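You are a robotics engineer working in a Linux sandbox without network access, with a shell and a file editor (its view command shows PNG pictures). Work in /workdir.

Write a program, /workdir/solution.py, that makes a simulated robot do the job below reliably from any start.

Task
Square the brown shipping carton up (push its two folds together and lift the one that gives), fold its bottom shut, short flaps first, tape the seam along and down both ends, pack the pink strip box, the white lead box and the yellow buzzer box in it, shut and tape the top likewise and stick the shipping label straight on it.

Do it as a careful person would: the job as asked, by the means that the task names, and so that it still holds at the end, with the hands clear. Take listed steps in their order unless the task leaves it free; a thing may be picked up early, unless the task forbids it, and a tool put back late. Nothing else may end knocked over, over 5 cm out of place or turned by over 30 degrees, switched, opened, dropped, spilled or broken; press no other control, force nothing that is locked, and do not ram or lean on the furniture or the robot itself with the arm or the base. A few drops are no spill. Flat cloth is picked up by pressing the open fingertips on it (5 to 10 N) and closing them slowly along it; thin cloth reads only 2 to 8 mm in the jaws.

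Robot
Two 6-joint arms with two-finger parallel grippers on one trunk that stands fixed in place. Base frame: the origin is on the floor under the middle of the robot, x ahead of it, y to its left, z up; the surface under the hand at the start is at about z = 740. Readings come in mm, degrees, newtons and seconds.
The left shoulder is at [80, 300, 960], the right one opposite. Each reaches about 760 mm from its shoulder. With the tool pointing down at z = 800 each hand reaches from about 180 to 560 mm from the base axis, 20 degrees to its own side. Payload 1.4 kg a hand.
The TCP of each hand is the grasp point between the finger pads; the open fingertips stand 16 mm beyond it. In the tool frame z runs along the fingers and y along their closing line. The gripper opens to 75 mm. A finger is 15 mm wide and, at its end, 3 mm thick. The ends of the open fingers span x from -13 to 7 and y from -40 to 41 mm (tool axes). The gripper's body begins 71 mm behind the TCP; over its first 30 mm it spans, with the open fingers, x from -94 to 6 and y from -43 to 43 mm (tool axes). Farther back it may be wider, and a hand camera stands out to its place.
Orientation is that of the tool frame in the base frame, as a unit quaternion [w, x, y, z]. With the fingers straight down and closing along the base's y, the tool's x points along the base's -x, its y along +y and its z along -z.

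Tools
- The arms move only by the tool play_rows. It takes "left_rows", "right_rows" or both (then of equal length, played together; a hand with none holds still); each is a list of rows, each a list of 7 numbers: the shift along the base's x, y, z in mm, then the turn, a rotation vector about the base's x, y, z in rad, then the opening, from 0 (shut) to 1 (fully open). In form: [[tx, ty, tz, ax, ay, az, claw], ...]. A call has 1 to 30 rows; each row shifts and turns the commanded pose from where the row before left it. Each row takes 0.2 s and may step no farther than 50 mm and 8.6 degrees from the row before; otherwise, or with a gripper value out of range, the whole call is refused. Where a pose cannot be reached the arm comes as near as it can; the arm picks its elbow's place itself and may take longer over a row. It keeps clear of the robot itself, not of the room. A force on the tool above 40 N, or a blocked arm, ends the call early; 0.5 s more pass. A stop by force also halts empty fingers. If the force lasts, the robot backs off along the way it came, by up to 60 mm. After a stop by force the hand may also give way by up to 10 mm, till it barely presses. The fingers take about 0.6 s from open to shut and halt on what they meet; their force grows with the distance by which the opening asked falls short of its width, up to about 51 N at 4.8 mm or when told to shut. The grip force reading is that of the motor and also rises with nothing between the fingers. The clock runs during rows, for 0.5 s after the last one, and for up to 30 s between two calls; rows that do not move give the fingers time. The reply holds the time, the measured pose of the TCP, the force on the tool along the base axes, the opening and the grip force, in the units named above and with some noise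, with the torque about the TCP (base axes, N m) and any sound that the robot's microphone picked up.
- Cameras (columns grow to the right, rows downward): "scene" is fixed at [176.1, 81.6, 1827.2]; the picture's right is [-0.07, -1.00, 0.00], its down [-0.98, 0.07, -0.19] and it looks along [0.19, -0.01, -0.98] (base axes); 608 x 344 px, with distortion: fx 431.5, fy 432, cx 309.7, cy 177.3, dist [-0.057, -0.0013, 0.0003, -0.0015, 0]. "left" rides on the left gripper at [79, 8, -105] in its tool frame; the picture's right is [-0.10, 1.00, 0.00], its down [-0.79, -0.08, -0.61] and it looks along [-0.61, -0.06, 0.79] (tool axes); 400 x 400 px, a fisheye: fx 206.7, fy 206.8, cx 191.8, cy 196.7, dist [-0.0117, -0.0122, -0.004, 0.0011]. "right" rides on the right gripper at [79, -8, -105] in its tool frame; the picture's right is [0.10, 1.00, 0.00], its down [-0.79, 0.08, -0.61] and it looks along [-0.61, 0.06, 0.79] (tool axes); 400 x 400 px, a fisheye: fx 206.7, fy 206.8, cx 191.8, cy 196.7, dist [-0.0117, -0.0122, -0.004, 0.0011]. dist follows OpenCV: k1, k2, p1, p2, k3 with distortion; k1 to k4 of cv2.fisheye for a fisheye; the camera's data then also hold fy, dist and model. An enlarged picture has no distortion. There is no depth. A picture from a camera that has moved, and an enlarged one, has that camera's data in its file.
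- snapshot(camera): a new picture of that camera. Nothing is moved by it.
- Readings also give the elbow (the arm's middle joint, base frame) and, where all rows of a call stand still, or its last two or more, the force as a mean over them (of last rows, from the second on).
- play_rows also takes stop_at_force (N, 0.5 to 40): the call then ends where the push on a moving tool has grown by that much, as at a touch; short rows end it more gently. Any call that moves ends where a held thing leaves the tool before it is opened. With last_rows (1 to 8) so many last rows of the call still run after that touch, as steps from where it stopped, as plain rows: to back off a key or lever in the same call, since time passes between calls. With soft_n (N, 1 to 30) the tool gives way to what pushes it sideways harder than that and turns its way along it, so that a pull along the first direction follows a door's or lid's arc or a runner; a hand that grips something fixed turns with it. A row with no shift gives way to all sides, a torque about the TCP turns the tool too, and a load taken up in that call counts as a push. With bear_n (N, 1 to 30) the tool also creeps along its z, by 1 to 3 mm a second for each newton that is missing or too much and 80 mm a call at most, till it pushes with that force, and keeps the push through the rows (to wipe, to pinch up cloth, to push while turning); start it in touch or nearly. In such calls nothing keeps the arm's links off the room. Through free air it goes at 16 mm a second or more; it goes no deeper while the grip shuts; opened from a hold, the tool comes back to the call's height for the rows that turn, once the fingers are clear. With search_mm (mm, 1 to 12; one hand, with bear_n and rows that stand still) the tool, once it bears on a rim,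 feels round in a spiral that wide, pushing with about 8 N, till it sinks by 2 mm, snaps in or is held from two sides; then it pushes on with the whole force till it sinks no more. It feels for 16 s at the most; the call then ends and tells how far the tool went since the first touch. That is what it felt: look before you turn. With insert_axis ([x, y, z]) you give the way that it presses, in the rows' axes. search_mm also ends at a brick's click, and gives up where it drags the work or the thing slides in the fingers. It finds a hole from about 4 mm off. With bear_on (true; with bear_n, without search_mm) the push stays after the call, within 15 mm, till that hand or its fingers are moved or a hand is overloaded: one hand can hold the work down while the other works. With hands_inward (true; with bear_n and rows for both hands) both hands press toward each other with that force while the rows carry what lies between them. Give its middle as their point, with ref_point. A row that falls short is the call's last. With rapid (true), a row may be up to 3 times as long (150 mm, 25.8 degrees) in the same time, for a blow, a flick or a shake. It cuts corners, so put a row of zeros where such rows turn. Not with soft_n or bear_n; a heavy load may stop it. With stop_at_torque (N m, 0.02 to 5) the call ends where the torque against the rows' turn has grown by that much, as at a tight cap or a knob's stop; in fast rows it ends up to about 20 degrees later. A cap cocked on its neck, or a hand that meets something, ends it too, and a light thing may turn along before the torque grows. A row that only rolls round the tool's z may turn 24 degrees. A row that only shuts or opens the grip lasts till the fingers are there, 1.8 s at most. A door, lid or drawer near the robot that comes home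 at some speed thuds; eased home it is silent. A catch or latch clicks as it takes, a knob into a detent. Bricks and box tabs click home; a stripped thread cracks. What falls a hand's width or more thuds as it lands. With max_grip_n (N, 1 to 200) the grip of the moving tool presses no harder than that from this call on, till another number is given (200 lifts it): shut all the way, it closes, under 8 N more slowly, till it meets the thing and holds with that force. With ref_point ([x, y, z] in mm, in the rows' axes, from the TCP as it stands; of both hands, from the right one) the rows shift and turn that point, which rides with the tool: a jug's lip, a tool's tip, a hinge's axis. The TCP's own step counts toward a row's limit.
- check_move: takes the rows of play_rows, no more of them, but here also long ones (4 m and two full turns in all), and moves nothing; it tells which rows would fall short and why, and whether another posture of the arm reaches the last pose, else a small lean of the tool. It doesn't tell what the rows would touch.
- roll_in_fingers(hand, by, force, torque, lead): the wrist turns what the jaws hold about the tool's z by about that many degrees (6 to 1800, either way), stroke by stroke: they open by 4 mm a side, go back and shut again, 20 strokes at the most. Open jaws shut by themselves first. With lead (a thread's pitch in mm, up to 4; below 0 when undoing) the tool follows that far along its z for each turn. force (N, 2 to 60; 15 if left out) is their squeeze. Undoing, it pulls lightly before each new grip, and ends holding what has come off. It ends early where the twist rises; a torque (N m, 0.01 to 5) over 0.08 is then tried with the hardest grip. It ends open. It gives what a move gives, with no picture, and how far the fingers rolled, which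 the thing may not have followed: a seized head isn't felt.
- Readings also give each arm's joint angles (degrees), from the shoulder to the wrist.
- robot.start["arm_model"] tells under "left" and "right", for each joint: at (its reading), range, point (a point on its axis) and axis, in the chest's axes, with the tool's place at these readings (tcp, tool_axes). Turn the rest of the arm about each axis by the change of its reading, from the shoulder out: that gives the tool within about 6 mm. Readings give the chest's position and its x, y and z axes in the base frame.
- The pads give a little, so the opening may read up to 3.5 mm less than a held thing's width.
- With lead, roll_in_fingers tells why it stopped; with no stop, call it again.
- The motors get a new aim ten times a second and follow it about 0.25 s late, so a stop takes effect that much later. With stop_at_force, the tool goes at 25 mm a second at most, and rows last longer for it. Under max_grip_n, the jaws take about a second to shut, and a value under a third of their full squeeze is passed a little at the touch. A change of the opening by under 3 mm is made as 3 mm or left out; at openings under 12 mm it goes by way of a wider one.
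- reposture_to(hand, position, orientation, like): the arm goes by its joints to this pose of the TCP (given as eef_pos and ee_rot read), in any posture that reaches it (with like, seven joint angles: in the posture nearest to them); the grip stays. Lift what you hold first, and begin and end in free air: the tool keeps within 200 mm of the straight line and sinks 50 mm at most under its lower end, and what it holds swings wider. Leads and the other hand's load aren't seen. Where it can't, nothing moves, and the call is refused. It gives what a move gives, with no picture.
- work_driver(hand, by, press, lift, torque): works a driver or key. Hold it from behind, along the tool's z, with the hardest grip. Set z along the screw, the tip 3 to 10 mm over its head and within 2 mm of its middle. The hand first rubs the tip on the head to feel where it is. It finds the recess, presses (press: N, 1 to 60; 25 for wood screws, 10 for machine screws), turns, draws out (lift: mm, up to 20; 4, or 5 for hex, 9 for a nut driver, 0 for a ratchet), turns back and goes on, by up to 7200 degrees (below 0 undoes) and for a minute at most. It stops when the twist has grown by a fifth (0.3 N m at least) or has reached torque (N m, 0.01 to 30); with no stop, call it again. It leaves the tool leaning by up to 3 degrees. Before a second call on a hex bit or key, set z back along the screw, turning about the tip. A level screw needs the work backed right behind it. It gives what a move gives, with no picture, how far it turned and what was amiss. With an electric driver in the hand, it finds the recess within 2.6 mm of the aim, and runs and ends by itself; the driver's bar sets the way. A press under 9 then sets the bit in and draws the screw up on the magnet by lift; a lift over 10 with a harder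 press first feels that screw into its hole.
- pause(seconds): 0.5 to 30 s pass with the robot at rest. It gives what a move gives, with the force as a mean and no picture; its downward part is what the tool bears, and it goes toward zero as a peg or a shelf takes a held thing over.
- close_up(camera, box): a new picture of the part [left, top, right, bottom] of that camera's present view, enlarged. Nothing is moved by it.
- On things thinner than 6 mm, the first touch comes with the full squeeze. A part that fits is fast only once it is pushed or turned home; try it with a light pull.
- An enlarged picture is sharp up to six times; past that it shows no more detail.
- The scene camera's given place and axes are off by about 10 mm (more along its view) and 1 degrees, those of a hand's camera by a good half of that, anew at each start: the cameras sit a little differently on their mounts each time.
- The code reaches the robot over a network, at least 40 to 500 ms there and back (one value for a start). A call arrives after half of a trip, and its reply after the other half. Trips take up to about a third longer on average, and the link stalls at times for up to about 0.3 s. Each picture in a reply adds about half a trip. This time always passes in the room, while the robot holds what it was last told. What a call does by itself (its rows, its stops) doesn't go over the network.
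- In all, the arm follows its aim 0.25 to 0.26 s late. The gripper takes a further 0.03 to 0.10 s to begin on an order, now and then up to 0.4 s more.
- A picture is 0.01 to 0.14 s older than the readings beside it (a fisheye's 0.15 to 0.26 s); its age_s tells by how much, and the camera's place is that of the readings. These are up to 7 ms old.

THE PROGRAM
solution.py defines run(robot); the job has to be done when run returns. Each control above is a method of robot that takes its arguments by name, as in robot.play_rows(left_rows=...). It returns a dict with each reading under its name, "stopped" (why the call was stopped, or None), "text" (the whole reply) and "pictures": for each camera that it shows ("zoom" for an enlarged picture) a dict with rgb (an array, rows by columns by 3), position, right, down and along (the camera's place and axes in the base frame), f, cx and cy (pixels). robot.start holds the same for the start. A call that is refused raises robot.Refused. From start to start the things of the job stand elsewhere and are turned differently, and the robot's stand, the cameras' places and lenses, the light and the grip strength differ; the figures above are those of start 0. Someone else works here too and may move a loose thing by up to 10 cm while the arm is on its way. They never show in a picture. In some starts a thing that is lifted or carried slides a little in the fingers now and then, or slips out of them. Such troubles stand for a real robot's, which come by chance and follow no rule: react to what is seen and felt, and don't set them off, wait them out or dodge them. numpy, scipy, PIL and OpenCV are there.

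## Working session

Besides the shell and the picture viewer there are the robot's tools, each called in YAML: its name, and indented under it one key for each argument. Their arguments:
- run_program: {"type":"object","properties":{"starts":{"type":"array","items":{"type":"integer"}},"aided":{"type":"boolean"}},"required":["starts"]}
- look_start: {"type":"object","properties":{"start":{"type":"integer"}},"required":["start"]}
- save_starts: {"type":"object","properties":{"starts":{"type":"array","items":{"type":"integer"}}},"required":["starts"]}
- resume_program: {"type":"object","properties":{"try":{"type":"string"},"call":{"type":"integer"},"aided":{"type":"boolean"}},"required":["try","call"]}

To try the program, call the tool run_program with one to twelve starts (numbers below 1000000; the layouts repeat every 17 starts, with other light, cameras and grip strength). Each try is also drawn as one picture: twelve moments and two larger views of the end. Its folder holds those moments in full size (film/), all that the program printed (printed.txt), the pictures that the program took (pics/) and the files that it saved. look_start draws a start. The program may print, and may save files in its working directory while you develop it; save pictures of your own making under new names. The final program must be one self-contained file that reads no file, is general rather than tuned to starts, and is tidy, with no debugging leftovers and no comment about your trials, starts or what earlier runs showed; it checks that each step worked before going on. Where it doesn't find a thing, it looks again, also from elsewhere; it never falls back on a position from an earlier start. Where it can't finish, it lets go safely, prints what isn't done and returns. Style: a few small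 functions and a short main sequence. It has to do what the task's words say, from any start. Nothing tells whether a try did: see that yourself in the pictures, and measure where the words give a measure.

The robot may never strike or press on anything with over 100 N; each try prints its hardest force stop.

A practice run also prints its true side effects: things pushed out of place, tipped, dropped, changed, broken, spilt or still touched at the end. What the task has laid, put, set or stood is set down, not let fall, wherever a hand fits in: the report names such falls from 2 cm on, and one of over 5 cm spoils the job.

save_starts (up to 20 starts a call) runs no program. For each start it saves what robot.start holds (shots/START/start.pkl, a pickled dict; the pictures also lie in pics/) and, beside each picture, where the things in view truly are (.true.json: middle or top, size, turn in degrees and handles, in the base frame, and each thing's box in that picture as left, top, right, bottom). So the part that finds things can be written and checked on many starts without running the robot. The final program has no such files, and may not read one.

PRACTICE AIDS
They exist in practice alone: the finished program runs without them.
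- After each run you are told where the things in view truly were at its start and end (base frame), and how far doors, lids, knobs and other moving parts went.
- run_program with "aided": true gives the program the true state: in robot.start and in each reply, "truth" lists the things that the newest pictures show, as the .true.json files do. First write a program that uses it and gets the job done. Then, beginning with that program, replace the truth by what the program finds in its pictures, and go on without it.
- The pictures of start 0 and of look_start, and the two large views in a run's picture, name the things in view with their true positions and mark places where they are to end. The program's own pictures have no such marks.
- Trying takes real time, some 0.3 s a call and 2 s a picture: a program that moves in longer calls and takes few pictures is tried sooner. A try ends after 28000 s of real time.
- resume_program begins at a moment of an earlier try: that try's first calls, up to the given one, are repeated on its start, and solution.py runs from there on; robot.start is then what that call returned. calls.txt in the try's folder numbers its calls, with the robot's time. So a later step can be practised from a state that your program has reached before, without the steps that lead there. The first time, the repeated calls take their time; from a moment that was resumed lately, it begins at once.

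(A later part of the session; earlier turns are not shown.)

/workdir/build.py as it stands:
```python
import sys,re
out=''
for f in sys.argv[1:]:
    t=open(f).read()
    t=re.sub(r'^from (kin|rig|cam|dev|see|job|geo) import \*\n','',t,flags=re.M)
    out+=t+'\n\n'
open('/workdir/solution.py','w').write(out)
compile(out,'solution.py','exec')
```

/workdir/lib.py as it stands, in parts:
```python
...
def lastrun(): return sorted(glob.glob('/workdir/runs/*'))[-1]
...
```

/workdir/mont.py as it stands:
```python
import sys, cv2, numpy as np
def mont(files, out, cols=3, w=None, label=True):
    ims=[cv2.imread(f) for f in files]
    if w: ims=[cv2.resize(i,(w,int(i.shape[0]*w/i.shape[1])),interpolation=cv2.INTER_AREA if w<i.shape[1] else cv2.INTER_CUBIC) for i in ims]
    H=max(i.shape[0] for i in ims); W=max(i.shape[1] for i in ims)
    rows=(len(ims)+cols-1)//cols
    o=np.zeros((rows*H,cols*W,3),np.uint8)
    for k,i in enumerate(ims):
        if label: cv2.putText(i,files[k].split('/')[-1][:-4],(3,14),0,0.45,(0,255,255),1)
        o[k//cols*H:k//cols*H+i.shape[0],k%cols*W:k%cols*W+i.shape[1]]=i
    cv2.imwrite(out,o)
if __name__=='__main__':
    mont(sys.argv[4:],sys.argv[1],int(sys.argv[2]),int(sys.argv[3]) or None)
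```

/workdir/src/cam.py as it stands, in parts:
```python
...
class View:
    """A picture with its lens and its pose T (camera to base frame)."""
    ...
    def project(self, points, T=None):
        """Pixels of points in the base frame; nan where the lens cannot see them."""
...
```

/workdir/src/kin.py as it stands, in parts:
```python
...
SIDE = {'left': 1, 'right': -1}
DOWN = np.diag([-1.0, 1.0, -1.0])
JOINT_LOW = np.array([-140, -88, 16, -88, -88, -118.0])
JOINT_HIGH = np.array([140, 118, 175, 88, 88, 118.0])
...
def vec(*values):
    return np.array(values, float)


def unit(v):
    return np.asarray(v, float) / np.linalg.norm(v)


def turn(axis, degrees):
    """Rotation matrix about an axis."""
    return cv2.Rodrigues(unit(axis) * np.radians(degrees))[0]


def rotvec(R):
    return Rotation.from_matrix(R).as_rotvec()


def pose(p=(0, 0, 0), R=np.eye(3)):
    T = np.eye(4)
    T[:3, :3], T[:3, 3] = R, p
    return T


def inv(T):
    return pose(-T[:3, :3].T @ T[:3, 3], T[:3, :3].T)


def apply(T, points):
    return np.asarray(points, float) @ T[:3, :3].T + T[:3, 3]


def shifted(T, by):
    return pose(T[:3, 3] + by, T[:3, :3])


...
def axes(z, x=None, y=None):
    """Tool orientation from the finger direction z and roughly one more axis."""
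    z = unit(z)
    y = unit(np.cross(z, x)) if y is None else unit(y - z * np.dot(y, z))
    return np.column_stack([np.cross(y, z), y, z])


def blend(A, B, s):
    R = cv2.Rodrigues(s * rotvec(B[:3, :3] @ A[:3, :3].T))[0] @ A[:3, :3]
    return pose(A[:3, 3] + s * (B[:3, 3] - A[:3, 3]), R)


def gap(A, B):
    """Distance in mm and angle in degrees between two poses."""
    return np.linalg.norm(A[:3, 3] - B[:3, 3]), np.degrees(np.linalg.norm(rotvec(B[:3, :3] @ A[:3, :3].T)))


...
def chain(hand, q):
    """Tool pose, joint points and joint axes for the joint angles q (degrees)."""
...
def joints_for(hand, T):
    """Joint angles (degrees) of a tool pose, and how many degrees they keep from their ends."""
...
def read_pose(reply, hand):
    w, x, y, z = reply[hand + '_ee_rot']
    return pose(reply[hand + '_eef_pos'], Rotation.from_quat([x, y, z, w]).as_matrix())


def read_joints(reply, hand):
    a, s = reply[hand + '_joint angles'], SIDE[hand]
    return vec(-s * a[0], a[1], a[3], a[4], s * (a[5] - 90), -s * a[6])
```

```bash
cd /workdir; cat > src/rig.py <<'EOF'
from kin import *
from cam import *

JOINT_LAG = vec(0.3, 1.0, 0.9, 0.7, 0.9, 0.6)
JOINT_GIVE = vec(0.0, 0.085, 0.11, 0.6, 1.2, 1.0)


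def weight_torques(hand, q):
    """Rough torque (N m) of the arm's own weight about each joint."""
    T, points, directions = chain(hand, q)
    masses = vec(1.3, 0.9, 0.45, 0.35, 0.55, 0.1)
    places = np.vstack([(points[1:4] + points[2:5]) / 2, apply(T, [(-44, 0, -150), (-44, 0, -90), (70, 0, -110)])])
    first = [0, 0, 1, 2, 3, 4]
    moments = np.array([masses[k:] @ (places[k:] - points[j]) for j, k in enumerate(first)])
    return 0.00981 * (moments[:, 0] * directions[:, 1] - moments[:, 1] * directions[:, 0])


class Arm:
    """One arm: its calibration, its aim and what was last commanded."""

    def __init__(self, hand, reply):
        self.hand = hand
        self.offset, self.mount = np.zeros(6), np.eye(4)
        self.sent = read_pose(reply, hand)
        self.claw = min(1.0, reply[hand + '_grip_width'] / 75)
        self.read(reply)
        self.aim, self.lead = self.at(), np.zeros(6)

    def read(self, reply):
        self.q = read_joints(reply, self.hand)
        self.width, self.force = reply[self.hand + '_grip_width'], np.array(reply[self.hand + '_wrist_force'])

    def error(self, q):
        return self.offset + JOINT_GIVE * weight_torques(self.hand, q)

    def at(self):
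        """Where the tool truly is."""
        return chain(self.hand, self.q + self.error(self.q))[0]

    def motor_joints(self, T):
        q = joints_for(self.hand, T)[0]
        return q - self.error(q)

    def margin(self, T):
        q, free = joints_for(self.hand, T)
        q = q - self.offset
        return min((q - JOINT_LOW).min(), (JOINT_HIGH - q).min()) + min(0.0, free + 2)

    def row(self, q):
        T = chain(self.hand, np.clip(q, JOINT_LOW + 0.7, JOINT_HIGH - 0.7))[0]
        step = np.r_[T[:3, 3] - self.sent[:3, 3], rotvec(T[:3, :3] @ self.sent[:3, :3].T), self.claw]
        self.sent = T
        return step.tolist()

    def rows(self, path):
        """Rows along a path, led a little so that joint friction does not leave the tool behind."""
        out, before = [], self.motor_joints(self.aim)
        for T in path:
            q = self.motor_joints(T)
            self.lead = np.clip(self.lead + np.clip(4 * (q - before), -1.2, 1.2), -JOINT_LAG, JOINT_LAG)
            out.append(self.row(q + self.lead))
            before, self.aim = q, T
        return out


class Rig:
    def __init__(self, robot):
        self.robot, self.reply = robot, robot.start
        self.arms = {hand: Arm(hand, robot.start) for hand in SIDE}

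    def send(self, rows, **options):
        for i in range(0, len(next(iter(rows.values()))), 30):
            self.reply = self.robot.play_rows(**{h + '_rows': r[i:i + 30] for h, r in rows.items()}, **options)
            for arm in self.arms.values():
                arm.read(self.reply)
            if self.reply['stopped'] or 'out of reach' in self.reply['text']:
                log('STOP', self.reply['text'])
                return False
        return True

    def move(self, paths, claw=None, speed=100.0, spin=25.0, rest=0, **options):
        """Both hands pass their poses together, at mm and degrees a second at most."""
        paths = {h: [self.arms[h].aim] + (list(p) if isinstance(p, list) else [p]) for h, p in paths.items()}
        steps = max(len(p) for p in paths.values())
        paths = {h: p + p[-1:] * (steps - len(p)) for h, p in paths.items()}
        need = [max(max(gap(p[k], p[k + 1]) / vec(speed, spin)) for p in paths.values()) / 0.2 + 1e-6 for k in range(steps - 1)]
        clock = np.r_[0, np.cumsum(need)]
        count = int(np.ceil(clock[-1]))
        marks = np.r_[np.interp(np.arange(1, count + 1) / count * clock[-1], clock, np.arange(steps)), [steps - 1] * rest]
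        rows = {}
        for h, p in paths.items():
            arm = self.arms[h]
            arm.claw = (claw or {}).get(h, arm.claw)
            fine = [blend(p[min(int(m), steps - 2)], p[min(int(m), steps - 2) + 1], m - min(int(m), steps - 2)) for m in marks]
            worst = min(fine, key=arm.margin)
            if arm.margin(worst) < 0:
                log('UNREACHABLE', h, worst[:3, 3], joints_for(h, worst))
            rows[h] = arm.rows(fine)
        return self.send(rows, **options)

    def swing(self, goals, claw=None, rate=17.0):
        """A move through free air, straight in the joints."""
        ends = {h: (joints_for(h, self.arms[h].aim)[0], joints_for(h, T)[0]) for h, T in goals.items()}
        return self.move({h: [chain(h, a + (b - a) * s)[0] for s in np.linspace(0, 1, 9)[1:]] for h, (a, b) in ends.items()}, claw, speed=170, spin=32)

    def settle(self, *hands, within=1.5, tries=3):
        """Small corrections in free air until the tools are at their aims."""
        for _ in range(tries):
            rows = {}
            for h in hands:
                arm = self.arms[h]
                if gap(arm.at(), arm.aim)[0] > within:
                    goal = arm.motor_joints(arm.aim)
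                    miss, pull = goal - arm.q, joints_for(h, arm.sent)[0] - arm.q
                    way = np.sign(miss)
                    lead = way * np.clip(way * pull, 0.85 * JOINT_LAG, 2.5 * JOINT_LAG)
                    arm.lead = np.where(np.abs(miss) > 0.12, lead, pull - miss)
                    rows[h] = [arm.row(goal + arm.lead)]
            if not rows:
                break
            self.send(rows)

    def grip(self, claw, **options):
        for h, opening in claw.items():
            self.arms[h].claw = opening
        return self.send({h: [[0.0] * 6 + [float(opening)]] for h, opening in claw.items()}, **options)

    def look(self, camera, box=None):
        if box is None:
            view = View(self.robot.snapshot(camera=camera)['pictures'][camera])
        else:
            view = View(self.robot.close_up(camera=camera, box=[int(b) for b in box])['pictures']['zoom'])
        view.camera, view.given = camera, view.T
        if camera in self.arms:
            arm = self.arms[camera]
            view.q = arm.q
            view.T = arm.at() @ inv(chain(camera, arm.q)[0]) @ view.given @ arm.mount
        return view
EOF
cat > src/dev.py <<'EOF'
import pickle, os, time
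np.set_printoptions(precision=1,suppress=True,linewidth=200)
_logf=open('log.txt','w')
def log(*a): print(*a,file=_logf,flush=True)
def status(rig,tag='',hands=SIDE):
    for h in hands:
        a=rig.arms[h]; T=a.at()
        log(tag,'t%.0f'%rig.reply['time'],h[0],'at',T[:3,3],'err',T[:3,3]-a.aim[:3,3],'%.1fdeg'%gap(T,a.aim)[1],'F',a.force,'w',a.width)
SHOTS=[]
def shot(rig,tag,camera='scene',at=None,size=200):
    box=None
    if at is not None:
        v=View(rig.robot.start['pictures'][camera]) if camera=='scene' and 'scene' in rig.robot.start.get('pictures',{}) else rig.look(camera)
        c=v.project(vec(*at)); r=size*v.f[0]/np.linalg.norm(vec(*at)-v.T[:3,3]); H,W=v.rgb.shape[:2]; a=W/H
        box=[max(0,c[0]-r*a),max(0,c[1]-r),min(W,c[0]+r*a),min(H,c[1]+r)]
    v=rig.look(camera,box); cv2.imwrite('s%02d_%s.png'%(len(SHOTS),tag),v.rgb[:,:,::-1]); v.tag=tag; SHOTS.append(v)
    pickle.dump([s.__dict__ for s in SHOTS],open('shots.pkl','wb'))
    return v
def cal0(rig):
    rig.arms['left'].offset=vec(-0.5,-0.8,-0.38,-3.0,-0.65,0.13); rig.arms['right'].offset=vec(-0.5,-0.7,-0.1,2.8,0.25,0.76)
    for a in rig.arms.values(): a.aim=a.at()
EOF
cat >> lib.py <<'EOF'
def shots(run=None):
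    out=[]
    for d in pickle.load(open((run or lastrun())+'/shots.pkl','rb')):
        v=View.__new__(View); v.__dict__.update(d); out.append(v)
    return out
EOF
cat > show.sh <<'EOF'
#!/bin/bash
# show.sh cols width [run]
R=${3:-$(ls -d /workdir/runs/* | tail -1)}
python3 /workdir/mont.py /workdir/pics/m.png $1 $2 $R/s[0-9]*.png
cat $R/log.txt
EOF
chmod +x show.sh
cat > src/exp3.py <<'EOF'
def run(robot):
    rig=Rig(robot); cal0(rig); L,R=rig.arms['left'],rig.arms['right']
    rig.swing({'right':chain('right',vec(-35,5,95,75,0,0))[0]})
    A=pose((380,40,1000),axes(-Y,x=-X)); rig.swing({'left':A}); status(rig,'a',['left']); rig.settle('left'); status(rig,'b',['left'])
    shot(rig,'side',at=(380,110,1000),size=150)
    rig.move({'left':A@pose(R=turn(Z,90))}); rig.settle('left'); status(rig,'b',['left'])
    shot(rig,'top',at=(380,110,1000),size=150)
    rig.grip({'left':0})
    shot(rig,'topshut',at=(380,110,1000),size=150)
    shot(rig,'handshut','left')
    rig.grip({'left':1})
    shot(rig,'handopen','left')
    rng=np.random.default_rng(0)
    for k in range(6):
        rig.swing({'left':pose(vec(350,200,900)+rng.uniform(-60,60,3),turn(rng.normal(size=3),15)@DOWN)}); status(rig,'a',['left'])
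        for j in range(3): rig.settle('left',tries=1,within=.7); status(rig,'   b',['left'])
    g=vec(560,-400,770)
    for k,(d,x) in enumerate([((0.3,0,-1),-X),((0.8,0.0,-1),-X),((0.8,0,-1),-Y),((0.8,0.,-1),Y),((1,0.5,-.6),-Y),((1,-0.8,-.6),Y)]):
        Rr=axes(d,x=x); look=Rr@unit((-0.35,0,0.93)); T=pose(g-look*260-Rr@vec(79,0,-105),Rr)
        if R.margin(T)<0: log('skip',k,joints_for('right',T)); continue
        rig.swing({'right':T}); rig.settle('right'); shot(rig,'gun','right',at=g,size=150); rig.move({'right':shifted(T,(-20,0,50))})
EOF
cat > b.sh <<'EOF'
cd /workdir; python3 build.py src/kin.py src/cam.py src/rig.py src/dev.py "$@"
EOF
chmod +x b.sh; ./b.sh src/exp3.py
```

```text
(no output)
```

run_program:
  starts: [0]
  aided: true

```text
start 0: the program ran to its end; ended at 76 s after 67 calls; force stops 0; side effects: none; picture: runs/006_start0/film.png
truly, at the start (base frame, mm): pink strip box middle [420.0, 270.0, 758.0], turned 171.0 degrees; brown shipping carton inside top [348.0, 84.0, 818.0], turned -87.0 degrees; white lead box middle [317.0, 406.0, 759.0], turned -175.0 degrees; yellow buzzer box middle [477.0, 471.0, 757.0], turned 65.0 degrees; shipping label middle [613.0, -229.0, 815.0], turned -101.0 degrees; brown shipping carton back bottom flap middle [311.0, -68.0, 751.0], turned to 0.0 degrees (shut 90.0, open 0.0); brown shipping carton front bottom flap middle [303.0, 81.0, 742.0], turned to 0.0 degrees (shut 90.0, open 0.0); brown shipping carton left bottom flap middle [306.0, 117.0, 748.0], turned to 0.0 degrees (shut 90.0, open 0.0); brown shipping carton back wall middle [400.0, -64.0, 751.0], turned to 178.0 degrees (shut 90.0, open 0.0); brown shipping carton left wall middle [390.0, 121.0, 748.0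], turned to 2.0 degrees (shut 90.0, open 0.0); brown shipping carton back top flap middle [489.0, -59.0, 751.0], turned to 0.0 degrees (shut 90.0, open 0.0); brown shipping carton front top flap middle [481.0, 91.0, 742.0], turned to 0.0 degrees (shut 90.0, open 0.0); brown shipping carton left top flap middle [475.0, 126.0, 748.0], turned to 0.0 degrees (shut 90.0, open 0.0)
truly, at the end (base frame, mm): brown shipping carton inside top [348.0, 84.0, 818.0], turned -87.0 degrees; white lead box middle [317.0, 406.0, 759.0], turned -175.0 degrees; yellow buzzer box middle [477.0, 471.0, 757.0], turned 65.0 degrees; shipping label middle [613.0, -229.0, 815.0], turned -101.0 degrees; brown shipping carton left wall middle [390.0, 121.0, 748.0], turned to 2.0 degrees (shut 90.0, open 0.0); brown shipping carton left bottom flap middle [306.0, 117.0, 748.0], turned to 0.0 degrees (shut 90.0, open 0.0); brown shipping carton left top flap middle [475.0, 126.0, 748.0], turned to 0.0 degrees (shut 90.0, open 0.0); brown shipping carton front bottom flap middle [303.0, 81.0, 742.0], turned to 0.0 degrees (shut 90.0, open 0.0); red tape gun middle [542.0, -391.0, 769.0], turned -10.0 degrees; brown shipping carton front top flap middle [481.0, 91.0, 742.0], turned to 0.0 degrees (shut 90.0, open 0.0); label feeder middle [638.0, -234.0, 777.0], turned -101.0 degrees; brown shipping carton back wall middle [400.0, -64.0, 751.0], turned to 178.0 degrees (shut 90.0, open 0.0); brown shipping carton back top flap middle [489.0, -59.0, 751.0], turned to 0.0 degrees (shut 90.0, open 0.0); brown shipping carton back bottom flap middle [311.0, -68.0, 751.0], turned to 0.0 degrees (shut 90.0, open 0.0); leaflet middle [710.0, 144.0, 873.0], turned -80.0 degrees
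truly, parts that move: brown shipping carton back bottom flap turns from 90 (shut) to 0 (open) degrees: 0 at the start, 0 to 0 on the way, 0 at the end; brown shipping carton front bottom flap turns from 90 (shut) to 0 (open) degrees: 0 at the start, 0 to 0 on the way, 0 at the end; brown shipping carton left bottom flap turns from 90 (shut) to 0 (open) degrees: 0 at the start, 0 to 0 on the way, 0 at the end; brown shipping carton back wall turns from 90 (shut) to 0 (open) degrees: 178 at the start, 178 to 178 on the way, 178 at the end; brown shipping carton left wall turns from 90 (shut) to 0 (open) degrees: 2 at the start, 2 to 2 on the way, 2 at the end; brown shipping carton back top flap turns from 90 (shut) to 0 (open) degrees: 0 at the start, 0 to 0 on the way, 0 at the end; brown shipping carton front top flap turns from 90 (shut) to 0 (open) degrees: 0 at the start, 0 to 0 on the way, 0 at the end; brown shipping carton left top flap turns from 90 (shut) to 0 (open) degrees: 0 at the start, 0 to 0 on the way, 0 at the end
```

```bash
cd /workdir; ./show.sh 3 0
```

```text
a t8 l at [379.6  40.3 996.6] err [-0.4  0.3 -3.4] 1.3deg F [0.5 0.8 2.6] w 75.0
b t10 l at [380.5  40.1 999.4] err [ 0.5  0.1 -0.6] 0.8deg F [ 2.7 -0.9 -1.7] w 75.0
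b t14 l at [380.1  40.1 999.3] err [ 0.1  0.1 -0.7] 1.2deg F [ 3.9 -0.4  0.2] w 75.0
a t22 l at [369.5 171.5 845.6] err [ 3.  -0.9  0.7] 1.1deg F [-3.2  2.6  0.3] w 74.6
   b t23 l at [364.7 175.6 844.7] err [-1.8  3.3 -0.2] 1.1deg F [-3.4  1.8 -0.1] w 74.6
   b t24 l at [363.6 172.7 843.5] err [-2.8  0.3 -1.4] 0.7deg F [ 3.7 -1.2  0.3] w 74.6
   b t24 l at [364.5 172.  843.3] err [-2.  -0.3 -1.6] 0.4deg F [ 3.3 -0.8 -0.1] w 74.6
a t26 l at [366.6 231.  907.3] err [3.8 3.4 2.1] 1.6deg F [-0.1 -0.6 -1.7] w 74.6
   b t26 l at [361.3 227.5 907.6] err [-1.5 -0.   2.4] 0.9deg F [-4.1  0.4 -1.6] w 74.6
   b t27 l at [362.4 228.5 905.6] err [-0.4  0.9  0.4] 0.2deg F [-3.1  0.9 -0.4] w 74.6
   b t28 l at [363.6 227.8 905.9] err [0.8 0.3 0.6] 0.3deg F [-3.8  0.2 -0.7] w 74.6
a t29 l at [395.6 144.7 929.5] err [2.7 0.6 1.9] 1.0deg F [-3.8  1.4 -1.1] w 74.6
   b t30 l at [392.6 144.6 927.6] err [-0.3  0.6 -0. ] 1.0deg F [-1.3  1.6  1.2] w 74.6
   b t30 l at [392.6 144.6 927.6] err [-0.3  0.6 -0. ] 1.0deg F [-1.3  1.6  1.2] w 74.6
   b t30 l at [392.6 144.6 927.6] err [-0.3  0.6 -0. ] 1.0deg F [-1.3  1.6  1.2] w 74.6
a t32 l at [321.3 191.2 842.5] err [-4.6  0.4 -0.9] 1.4deg F [ 2.5 -0.8 -1. ] w 74.6
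   b t33 l at [330.8 190.3 843.8] err [ 4.8 -0.4  0.4] 1.4deg F [ 0.4  1.6 -1.6] w 74.6
   b t34 l at [324.9 189.8 842.9] err [-1.1 -1.  -0.5] 0.2deg F [ 2.8 -1.6 -0.3] w 74.6
   b t34 l at [324.9 190.9 843.8] err [-1.1  0.1  0.4] 0.6deg F [ 1.2 -0.7 -2. ] w 74.6
a t36 l at [365.8 188.1 960.8] err [2.  2.1 1.1] 1.6deg F [-0.1 -1.3 -1.3] w 74.6
   b t37 l at [361.8 185.3 964. ] err [-2.  -0.7  4.3] 0.8deg F [-3.8  1.2 -1.6] w 74.6
   b t38 l at [361.3 187.8 956.5] err [-2.5  1.8 -3.2] 0.6deg F [0.3 0.1 1.4] w 74.6
   b t38 l at [363.4 186.9 956.3] err [-0.4  0.9 -3.3] 0.6deg F [-3.3  1.2 -1.5] w 74.6
a t40 l at [369.9 186.  853.6] err [-2.7 -0.6 -2.6] 0.9deg F [-4.3  3.1 -0.7] w 74.6
   b t41 l at [375.3 188.  857.2] err [2.7 1.3 1. ] 1.0deg F [-4.4  2.  -0.3] w 74.6
   b t42 l at [368.1 188.8 855.5] err [-4.5  2.2 -0.7] 0.9deg F [-0.8  0.5  1.3] w 74.6
   b t42 l at [370.3 186.8 854.6] err [-2.3  0.2 -1.6] 0.4deg F [-2.6  1.8  0.5] w 74.6
skip 4 (array([ -37.5,   27. ,  136.4,  -22.6,   52.4, -120.9]), np.float64(-2.870609296859598))
```

View /workdir/pics/m.png

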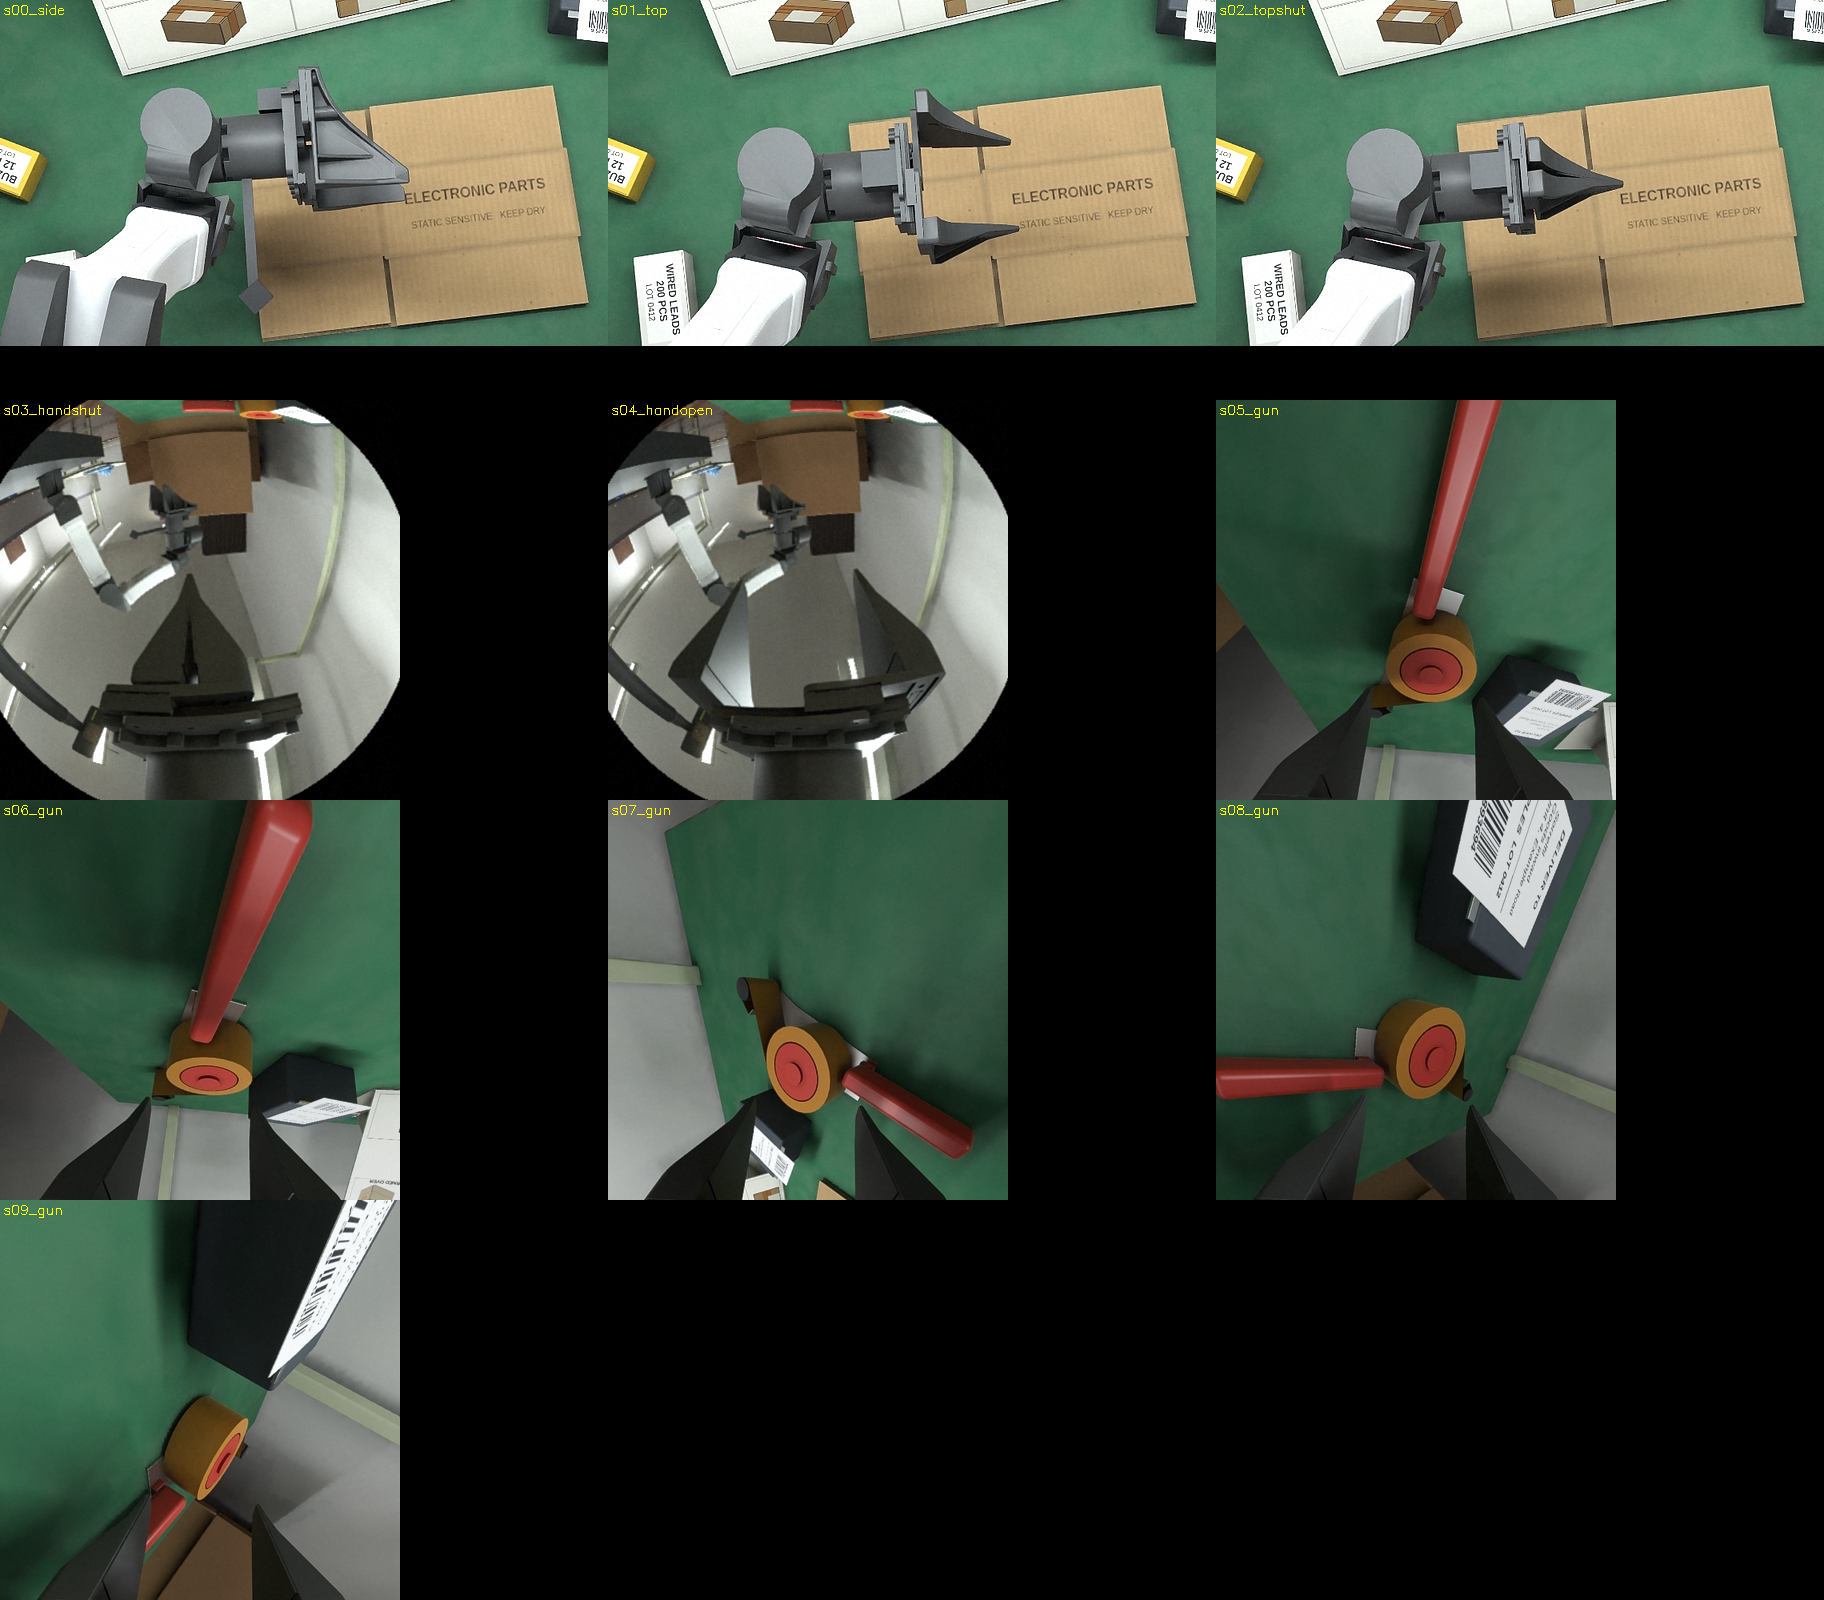

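```bash
cd /workdir; cat > src/exp3.py <<'EOF'
def run(robot):
    rig=Rig(robot); L,R=rig.arms['left'],rig.arms['right']
    rig.swing({'right':chain('right',vec(60,0,95,75,0,0))[0],'left':chain('left',vec(20,0,95,75,0,0))[0]})
    r=robot.snapshot(camera='scene')
    for t in r['truth']:
        if 'gun' in t['name']: log(t); G=pose(t['centre'],turn(Z,t['yaw']))
    shot(rig,'gun',at=G[:3,3],size=130)
    shot(rig,'nose',at=apply(G,(120,-35,0)),size=55)
    for k,(d,x) in enumerate([((1,-1.2,-.8),Y),((1,0,-.9),-Y),((1,0.0,-.9),Y),((1,0.5,-.9),-Y),((0.9,0,-1),-X),((1,-1.8,-1.0),Y)]):
        g=apply(G,(120,-35,10)); Rr=axes(d,x=x); look=Rr@unit((-0.2,0,0.93)); T=pose(g-look*230-Rr@vec(79,0,-105),Rr)
        if R.margin(T)<0: log('skip',k,joints_for('right',T)); continue
        rig.swing({'right':shifted(T,(-30,0,50))}); rig.move({'right':T});  shot(rig,'gun','right',at=g,size=70); rig.move({'right':shifted(T,(-30,0,50))})
EOF
./b.sh src/exp3.py
```

```text
(no output)
```

run_program:
  starts: [8]
  aided: true

```text
start 8: the program crashed; ended at 4 s after 2 calls; force stops 0; side effects: none; picture: runs/007_start8/film.png
truly, at the start (base frame, mm): pink strip box middle [443.0, 120.0, 758.0], turned -47.0 degrees; brown shipping carton inside top [451.0, -77.0, 818.0], turned -121.0 degrees; white lead box middle [483.0, 330.0, 759.0], turned 63.0 degrees; yellow buzzer box middle [647.0, 233.0, 757.0], turned 43.0 degrees; shipping label middle [688.0, -386.0, 815.0], turned -82.0 degrees; red tape gun middle [483.0, -482.0, 769.0], turned 0.0 degrees; brown shipping carton left bottom flap middle [434.0, -26.0, 748.0], turned to 0.0 degrees (shut 90.0, open 0.0); brown shipping carton front bottom flap middle [413.0, -54.0, 742.0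], turned to 0.0 degrees (shut 90.0, open 0.0); brown shipping carton right wall middle [395.0, -259.0, 744.0], turned to 2.0 degrees (shut 90.0, open 0.0); brown shipping carton left wall middle [507.0, -69.0, 748.0], turned to 2.0 degrees (shut 90.0, open 0.0); brown shipping carton back top flap middle [490.0, -274.0, 751.0], turned to 0.0 degrees (shut 90.0, open 0.0); brown shipping carton back wall middle [413.0, -228.0, 751.0], turned to 178.0 degrees (shut 90.0, open 0.0); brown shipping carton right bottom flap middle [322.0, -216.0, 744.0], turned to -0.0 degrees (shut 90.0, open 0.0); brown shipping carton back bottom flap middle [337.0, -183.0, 751.0], turned to 0.0 degrees (shut 90.0, open 0.0); brown shipping carton left top flap middle [581.0, -112.0, 748.0], turned to 0.0 degrees (shut 90.0, open 0.0); brown shipping carton front top flap middle [566.0, -144.0, 742.0], turned to 0.0 degrees (shut 90.0, open 0.0)
truly, at the end (base frame, mm): pink strip box middle [443.0, 120.0, 758.0], turned -47.0 degrees; brown shipping carton inside top [451.0, -77.0, 818.0], turned -121.0 degrees; white lead box middle [483.0, 330.0, 759.0], turned 63.0 degrees; yellow buzzer box middle [647.0, 233.0, 757.0], turned 43.0 degrees; shipping label middle [688.0, -386.0, 815.0], turned -82.0 degrees; brown shipping carton back bottom flap middle [337.0, -183.0, 751.0], turned to 0.0 degrees (shut 90.0, open 0.0); brown shipping carton front bottom flap middle [413.0, -54.0, 742.0], turned to 0.0 degrees (shut 90.0, open 0.0); brown shipping carton left bottom flap middle [434.0, -26.0, 748.0], turned to 0.0 degrees (shut 90.0, open 0.0); brown shipping carton back wall middle [413.0, -228.0, 751.0], turned to 178.0 degrees (shut 90.0, open 0.0); brown shipping carton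 right wall middle [395.0, -259.0, 744.0], turned to 2.0 degrees (shut 90.0, open 0.0); brown shipping carton left wall middle [507.0, -69.0, 748.0], turned to 2.0 degrees (shut 90.0, open 0.0); brown shipping carton back top flap middle [490.0, -274.0, 751.0], turned to 0.0 degrees (shut 90.0, open 0.0)
truly, parts that move: brown shipping carton left bottom flap turns from 90 (shut) to 0 (open) degrees: 0 at the start, 0 to 0 on the way, 0 at the end; brown shipping carton front bottom flap turns from 90 (shut) to 0 (open) degrees: 0 at the start, 0 to 0 on the way, 0 at the end; brown shipping carton right wall turns from 90 (shut) to 0 (open) degrees: 2 at the start, 2 to 2 on the way, 2 at the end; brown shipping carton left wall turns from 90 (shut) to 0 (open) degrees: 2 at the start, 2 to 2 on the way, 2 at the end; brown shipping carton back top flap turns from 90 (shut) to 0 (open) degrees: 0 at the start, 0 to 0 on the way, 0 at the end; brown shipping carton back wall turns from 90 (shut) to 0 (open) degrees: 178 at the start, 178 to 178 on the way, 178 at the end; brown shipping carton right bottom flap turns from 90 (shut) to 0 (open) degrees: -0 at the start, -0 to -0 on the way, -0 at the end; brown shipping carton back bottom flap turns from 90 (shut) to 0 (open) degrees: 0 at the start, 0 to 0 on the way, 0 at the end
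Traceback (most recent call last):
  File "solution.py", line 334, in run
    shot(rig,'gun',at=G[:3,3],size=130)
                      ^
UnboundLocalError: cannot access local variable 'G' where it is not associated with a value
```

```bash
cd /workdir; ./show.sh 3 0
```

```text
[ WARN:0@0.007] global loadsave.cpp:275 findDecoder imread_('/workdir/runs/007_start8/s[0-9]*.png'): can't open/read file: check file path/integrity
Traceback (most recent call last):
  File "/workdir/mont.py", line 13, in <module>
    mont(sys.argv[4:],sys.argv[1],int(sys.argv[2]),int(sys.argv[3]) or None)
    ~~~~^^^^^^^^^^^^^^^^^^^^^^^^^^^^^^^^^^^^^^^^^^^^^^^^^^^^^^^^^^^^^^^^^^^^
  File "/workdir/mont.py", line 5, in mont
    H=max(i.shape[0] for i in ims); W=max(i.shape[1] for i in ims)
  File "/workdir/mont.py", line 5, in <genexpr>
    H=max(i.shape[0] for i in ims); W=max(i.shape[1] for i in ims)
          ^^^^^^^
AttributeError: 'NoneType' object has no attribute 'shape'
```

View /workdir/pics/m.png

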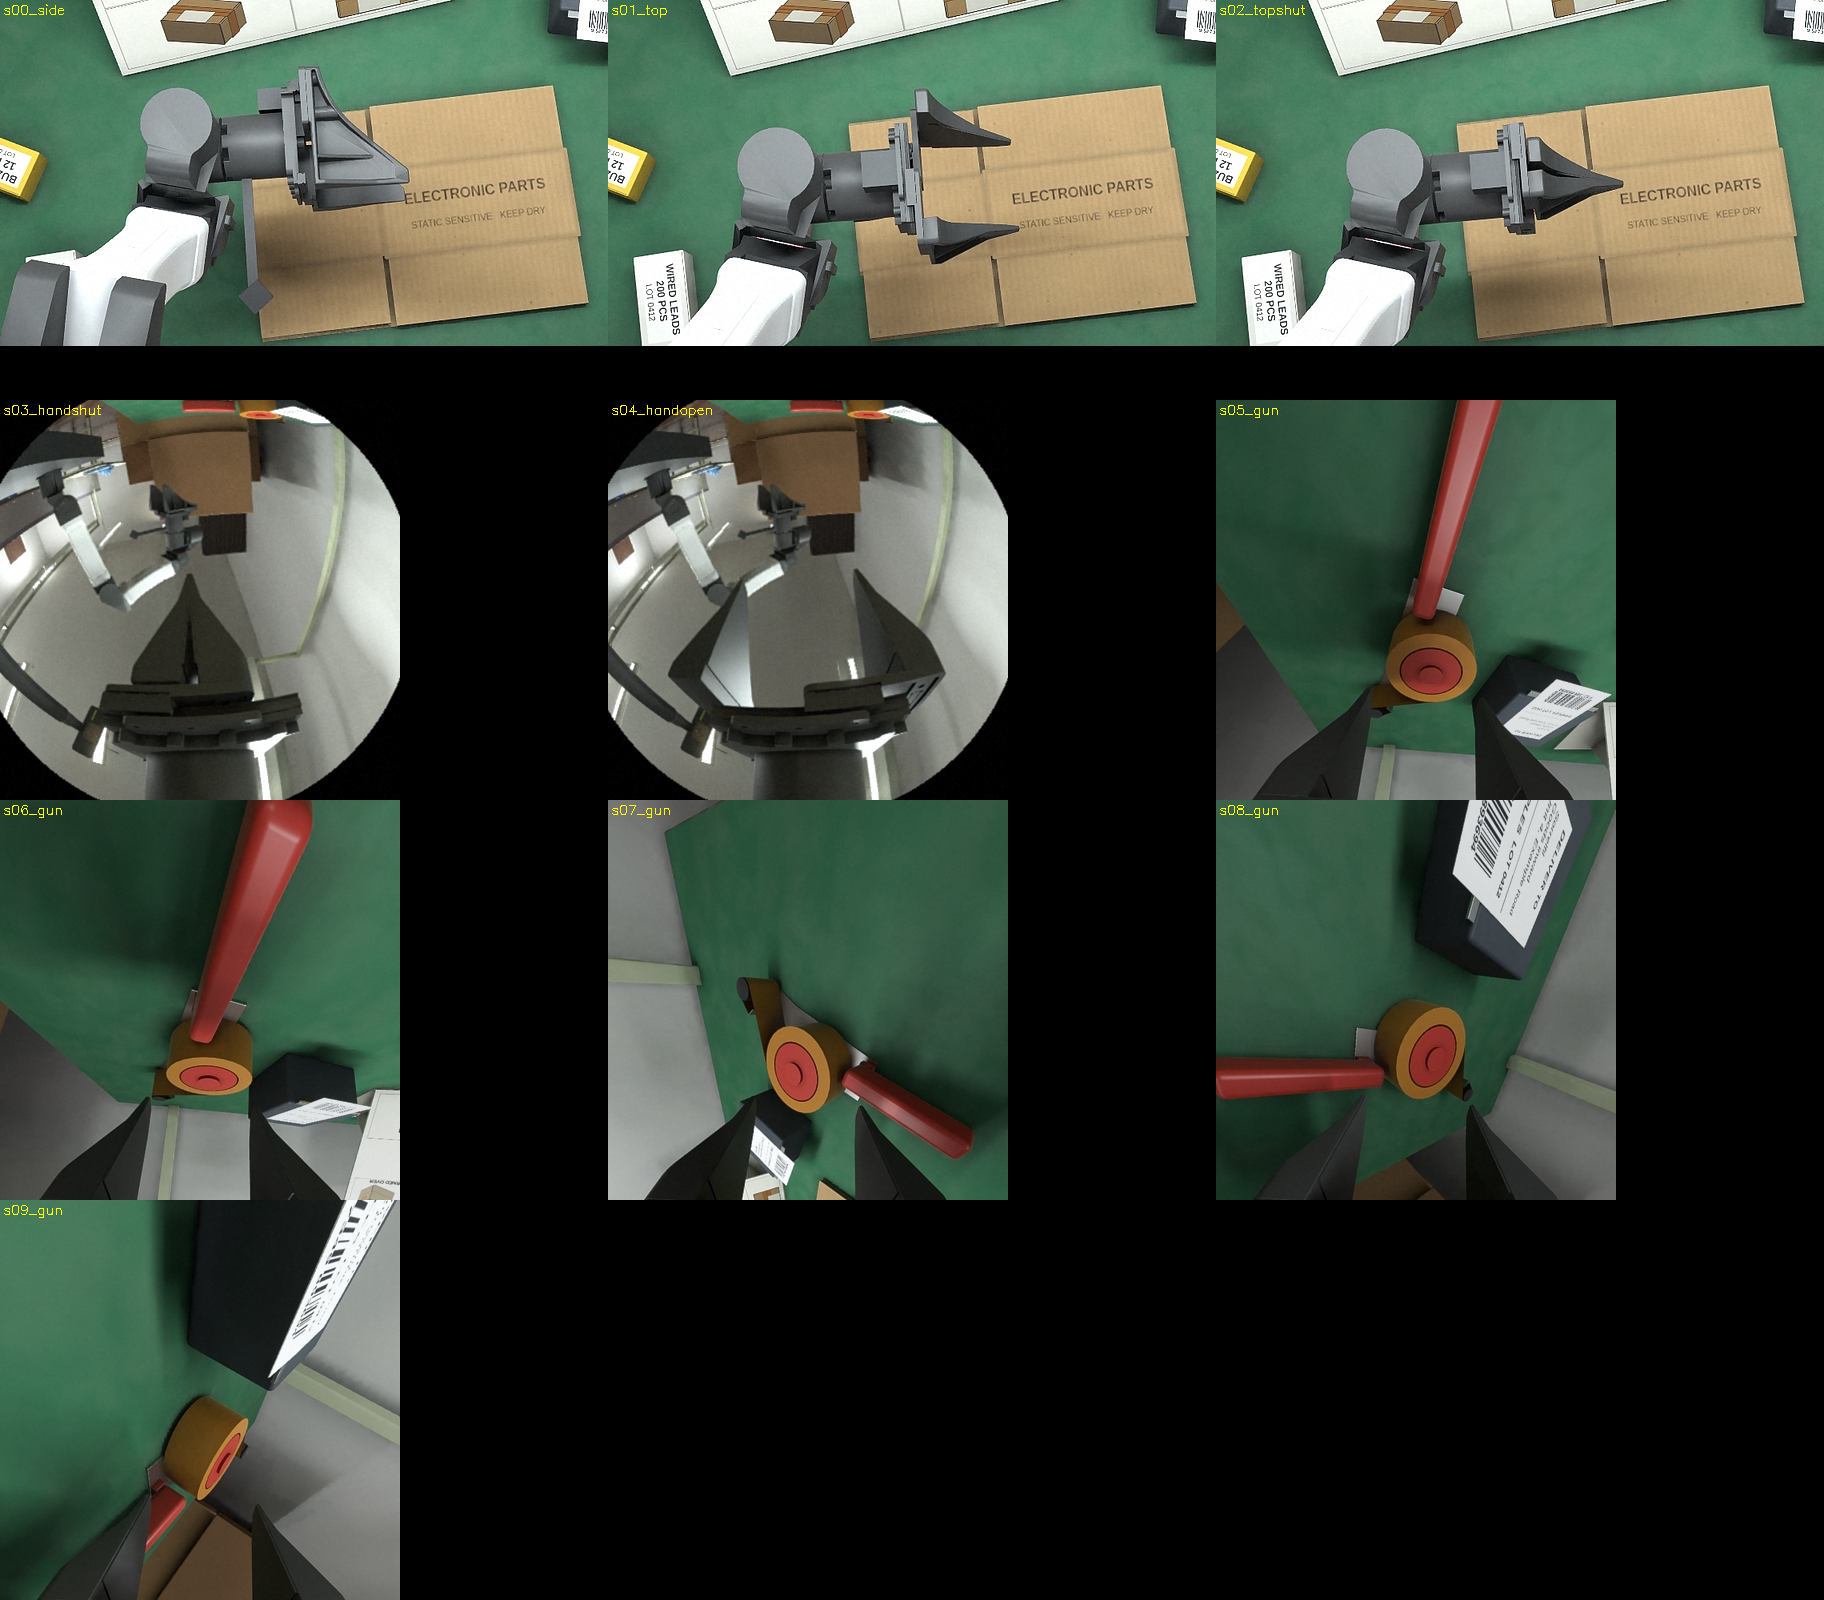

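```bash
cd /workdir; sed -i 's/^python3 /rm -f \/workdir\/pics\/m.png; python3 /; s/\$R\/s\[0-9\]\*.png/$R\/s[0-9]*.png 2>\/dev\/null/' show.sh; sed -i "s/for t in r\['truth'\]:/for t in robot.start['truth']:/" src/exp3.py; ./b.sh src/exp3.py
```

```text
(no output)
```

run_program:
  starts: [8]
  aided: true

```text
start 8: the program ran to its end; ended at 44 s after 29 calls; force stops 0; side effects: none; picture: runs/008_start8/film.png
truly, at the start (base frame, mm): pink strip box middle [443.0, 120.0, 758.0], turned -47.0 degrees; brown shipping carton inside top [451.0, -77.0, 818.0], turned -121.0 degrees; white lead box middle [483.0, 330.0, 759.0], turned 63.0 degrees; yellow buzzer box middle [647.0, 233.0, 757.0], turned 43.0 degrees; shipping label middle [688.0, -386.0, 815.0], turned -82.0 degrees; red tape gun middle [483.0, -482.0, 769.0], turned 0.0 degrees; brown shipping carton left bottom flap middle [434.0, -26.0, 748.0], turned to 0.0 degrees (shut 90.0, open 0.0); brown shipping carton front bottom flap middle [413.0, -54.0, 742.0], turned to 0.0 degrees (shut 90.0, open 0.0); brown shipping carton right wall middle [395.0, -259.0, 744.0], turned to 2.0 degrees (shut 90.0, open 0.0); brown shipping carton left wall middle [507.0, -69.0, 748.0], turned to 2.0 degrees (shut 90.0, open 0.0); brown shipping carton back top flap middle [490.0, -274.0, 751.0], turned to 0.0 degrees (shut 90.0, open 0.0); brown shipping carton back wall middle [413.0, -228.0, 751.0], turned to 178.0 degrees (shut 90.0, open 0.0); brown shipping carton right bottom flap middle [322.0, -216.0, 744.0], turned to -0.0 degrees (shut 90.0, open 0.0); brown shipping carton back bottom flap middle [337.0, -183.0, 751.0], turned to 0.0 degrees (shut 90.0, open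 0.0); brown shipping carton left top flap middle [581.0, -112.0, 748.0], turned to 0.0 degrees (shut 90.0, open 0.0); brown shipping carton front top flap middle [566.0, -144.0, 742.0], turned to 0.0 degrees (shut 90.0, open 0.0)
truly, at the end (base frame, mm): pink strip box middle [443.0, 120.0, 758.0], turned -47.0 degrees; brown shipping carton inside top [451.0, -77.0, 818.0], turned -121.0 degrees; white lead box middle [483.0, 330.0, 759.0], turned 63.0 degrees; yellow buzzer box middle [647.0, 233.0, 757.0], turned 43.0 degrees; shipping label middle [688.0, -386.0, 815.0], turned -82.0 degrees; red tape gun middle [483.0, -482.0, 769.0], turned 0.0 degrees; brown shipping carton back top flap middle [490.0, -274.0, 751.0], turned to 0.0 degrees (shut 90.0, open 0.0); label feeder middle [714.0, -382.0, 777.0], turned -82.0 degrees; brown shipping carton right wall middle [395.0, -259.0, 744.0], turned to 2.0 degrees (shut 90.0, open 0.0); brown shipping carton back wall middle [413.0, -228.0, 751.0], turned to 178.0 degrees (shut 90.0, open 0.0); brown shipping carton back bottom flap middle [337.0, -183.0, 751.0], turned to 0.0 degrees (shut 90.0, open 0.0); brown shipping carton left top flap middle [581.0, -112.0, 748.0], turned to 0.0 degrees (shut 90.0, open 0.0); brown shipping carton left wall middle [507.0, -69.0, 748.0], turned to 2.0 degrees (shut 90.0, open 0.0); brown shipping carton front bottom flap middle [413.0, -54.0, 742.0], turned to 0.0 degrees (shut 90.0, open 0.0); leaflet middle [746.0, -67.0, 873.0], turned -88.0 degrees; brown shipping carton left bottom flap middle [434.0, -26.0, 748.0], turned to 0.0 degrees (shut 90.0, open 0.0)
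truly, parts that move: brown shipping carton left bottom flap turns from 90 (shut) to 0 (open) degrees: 0 at the start, 0 to 0 on the way, 0 at the end; brown shipping carton front bottom flap turns from 90 (shut) to 0 (open) degrees: 0 at the start, 0 to 0 on the way, 0 at the end; brown shipping carton right wall turns from 90 (shut) to 0 (open) degrees: 2 at the start, 2 to 2 on the way, 2 at the end; brown shipping carton left wall turns from 90 (shut) to 0 (open) degrees: 2 at the start, 2 to 2 on the way, 2 at the end; brown shipping carton back top flap turns from 90 (shut) to 0 (open) degrees: 0 at the start, 0 to 0 on the way, 0 at the end; brown shipping carton back wall turns from 90 (shut) to 0 (open) degrees: 178 at the start, 178 to 178 on the way, 178 at the end; brown shipping carton right bottom flap turns from 90 (shut) to 0 (open) degrees: -0 at the start, -0 to -0 on the way, -0 at the end; brown shipping carton back bottom flap turns from 90 (shut) to 0 (open) degrees: 0 at the start, 0 to 0 on the way, 0 at the end
```

```bash
cd /workdir; ./show.sh 3 0
```

```text
{'name': 'red tape gun', 'centre': [483.0, -482.0, 769.0], 'size': [307.0, 125.0, 58.0], 'yaw': 0.0, 'tilt': 0, 'foot_top_z': [740.0, 798.0], 'handles': [[389.0, -499.0, 769.0]]}
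skip 3 (array([ -37.3,   32.8,  105. ,   13.5,   44.4, -124.5]), np.float64(-6.505584433947433))
```

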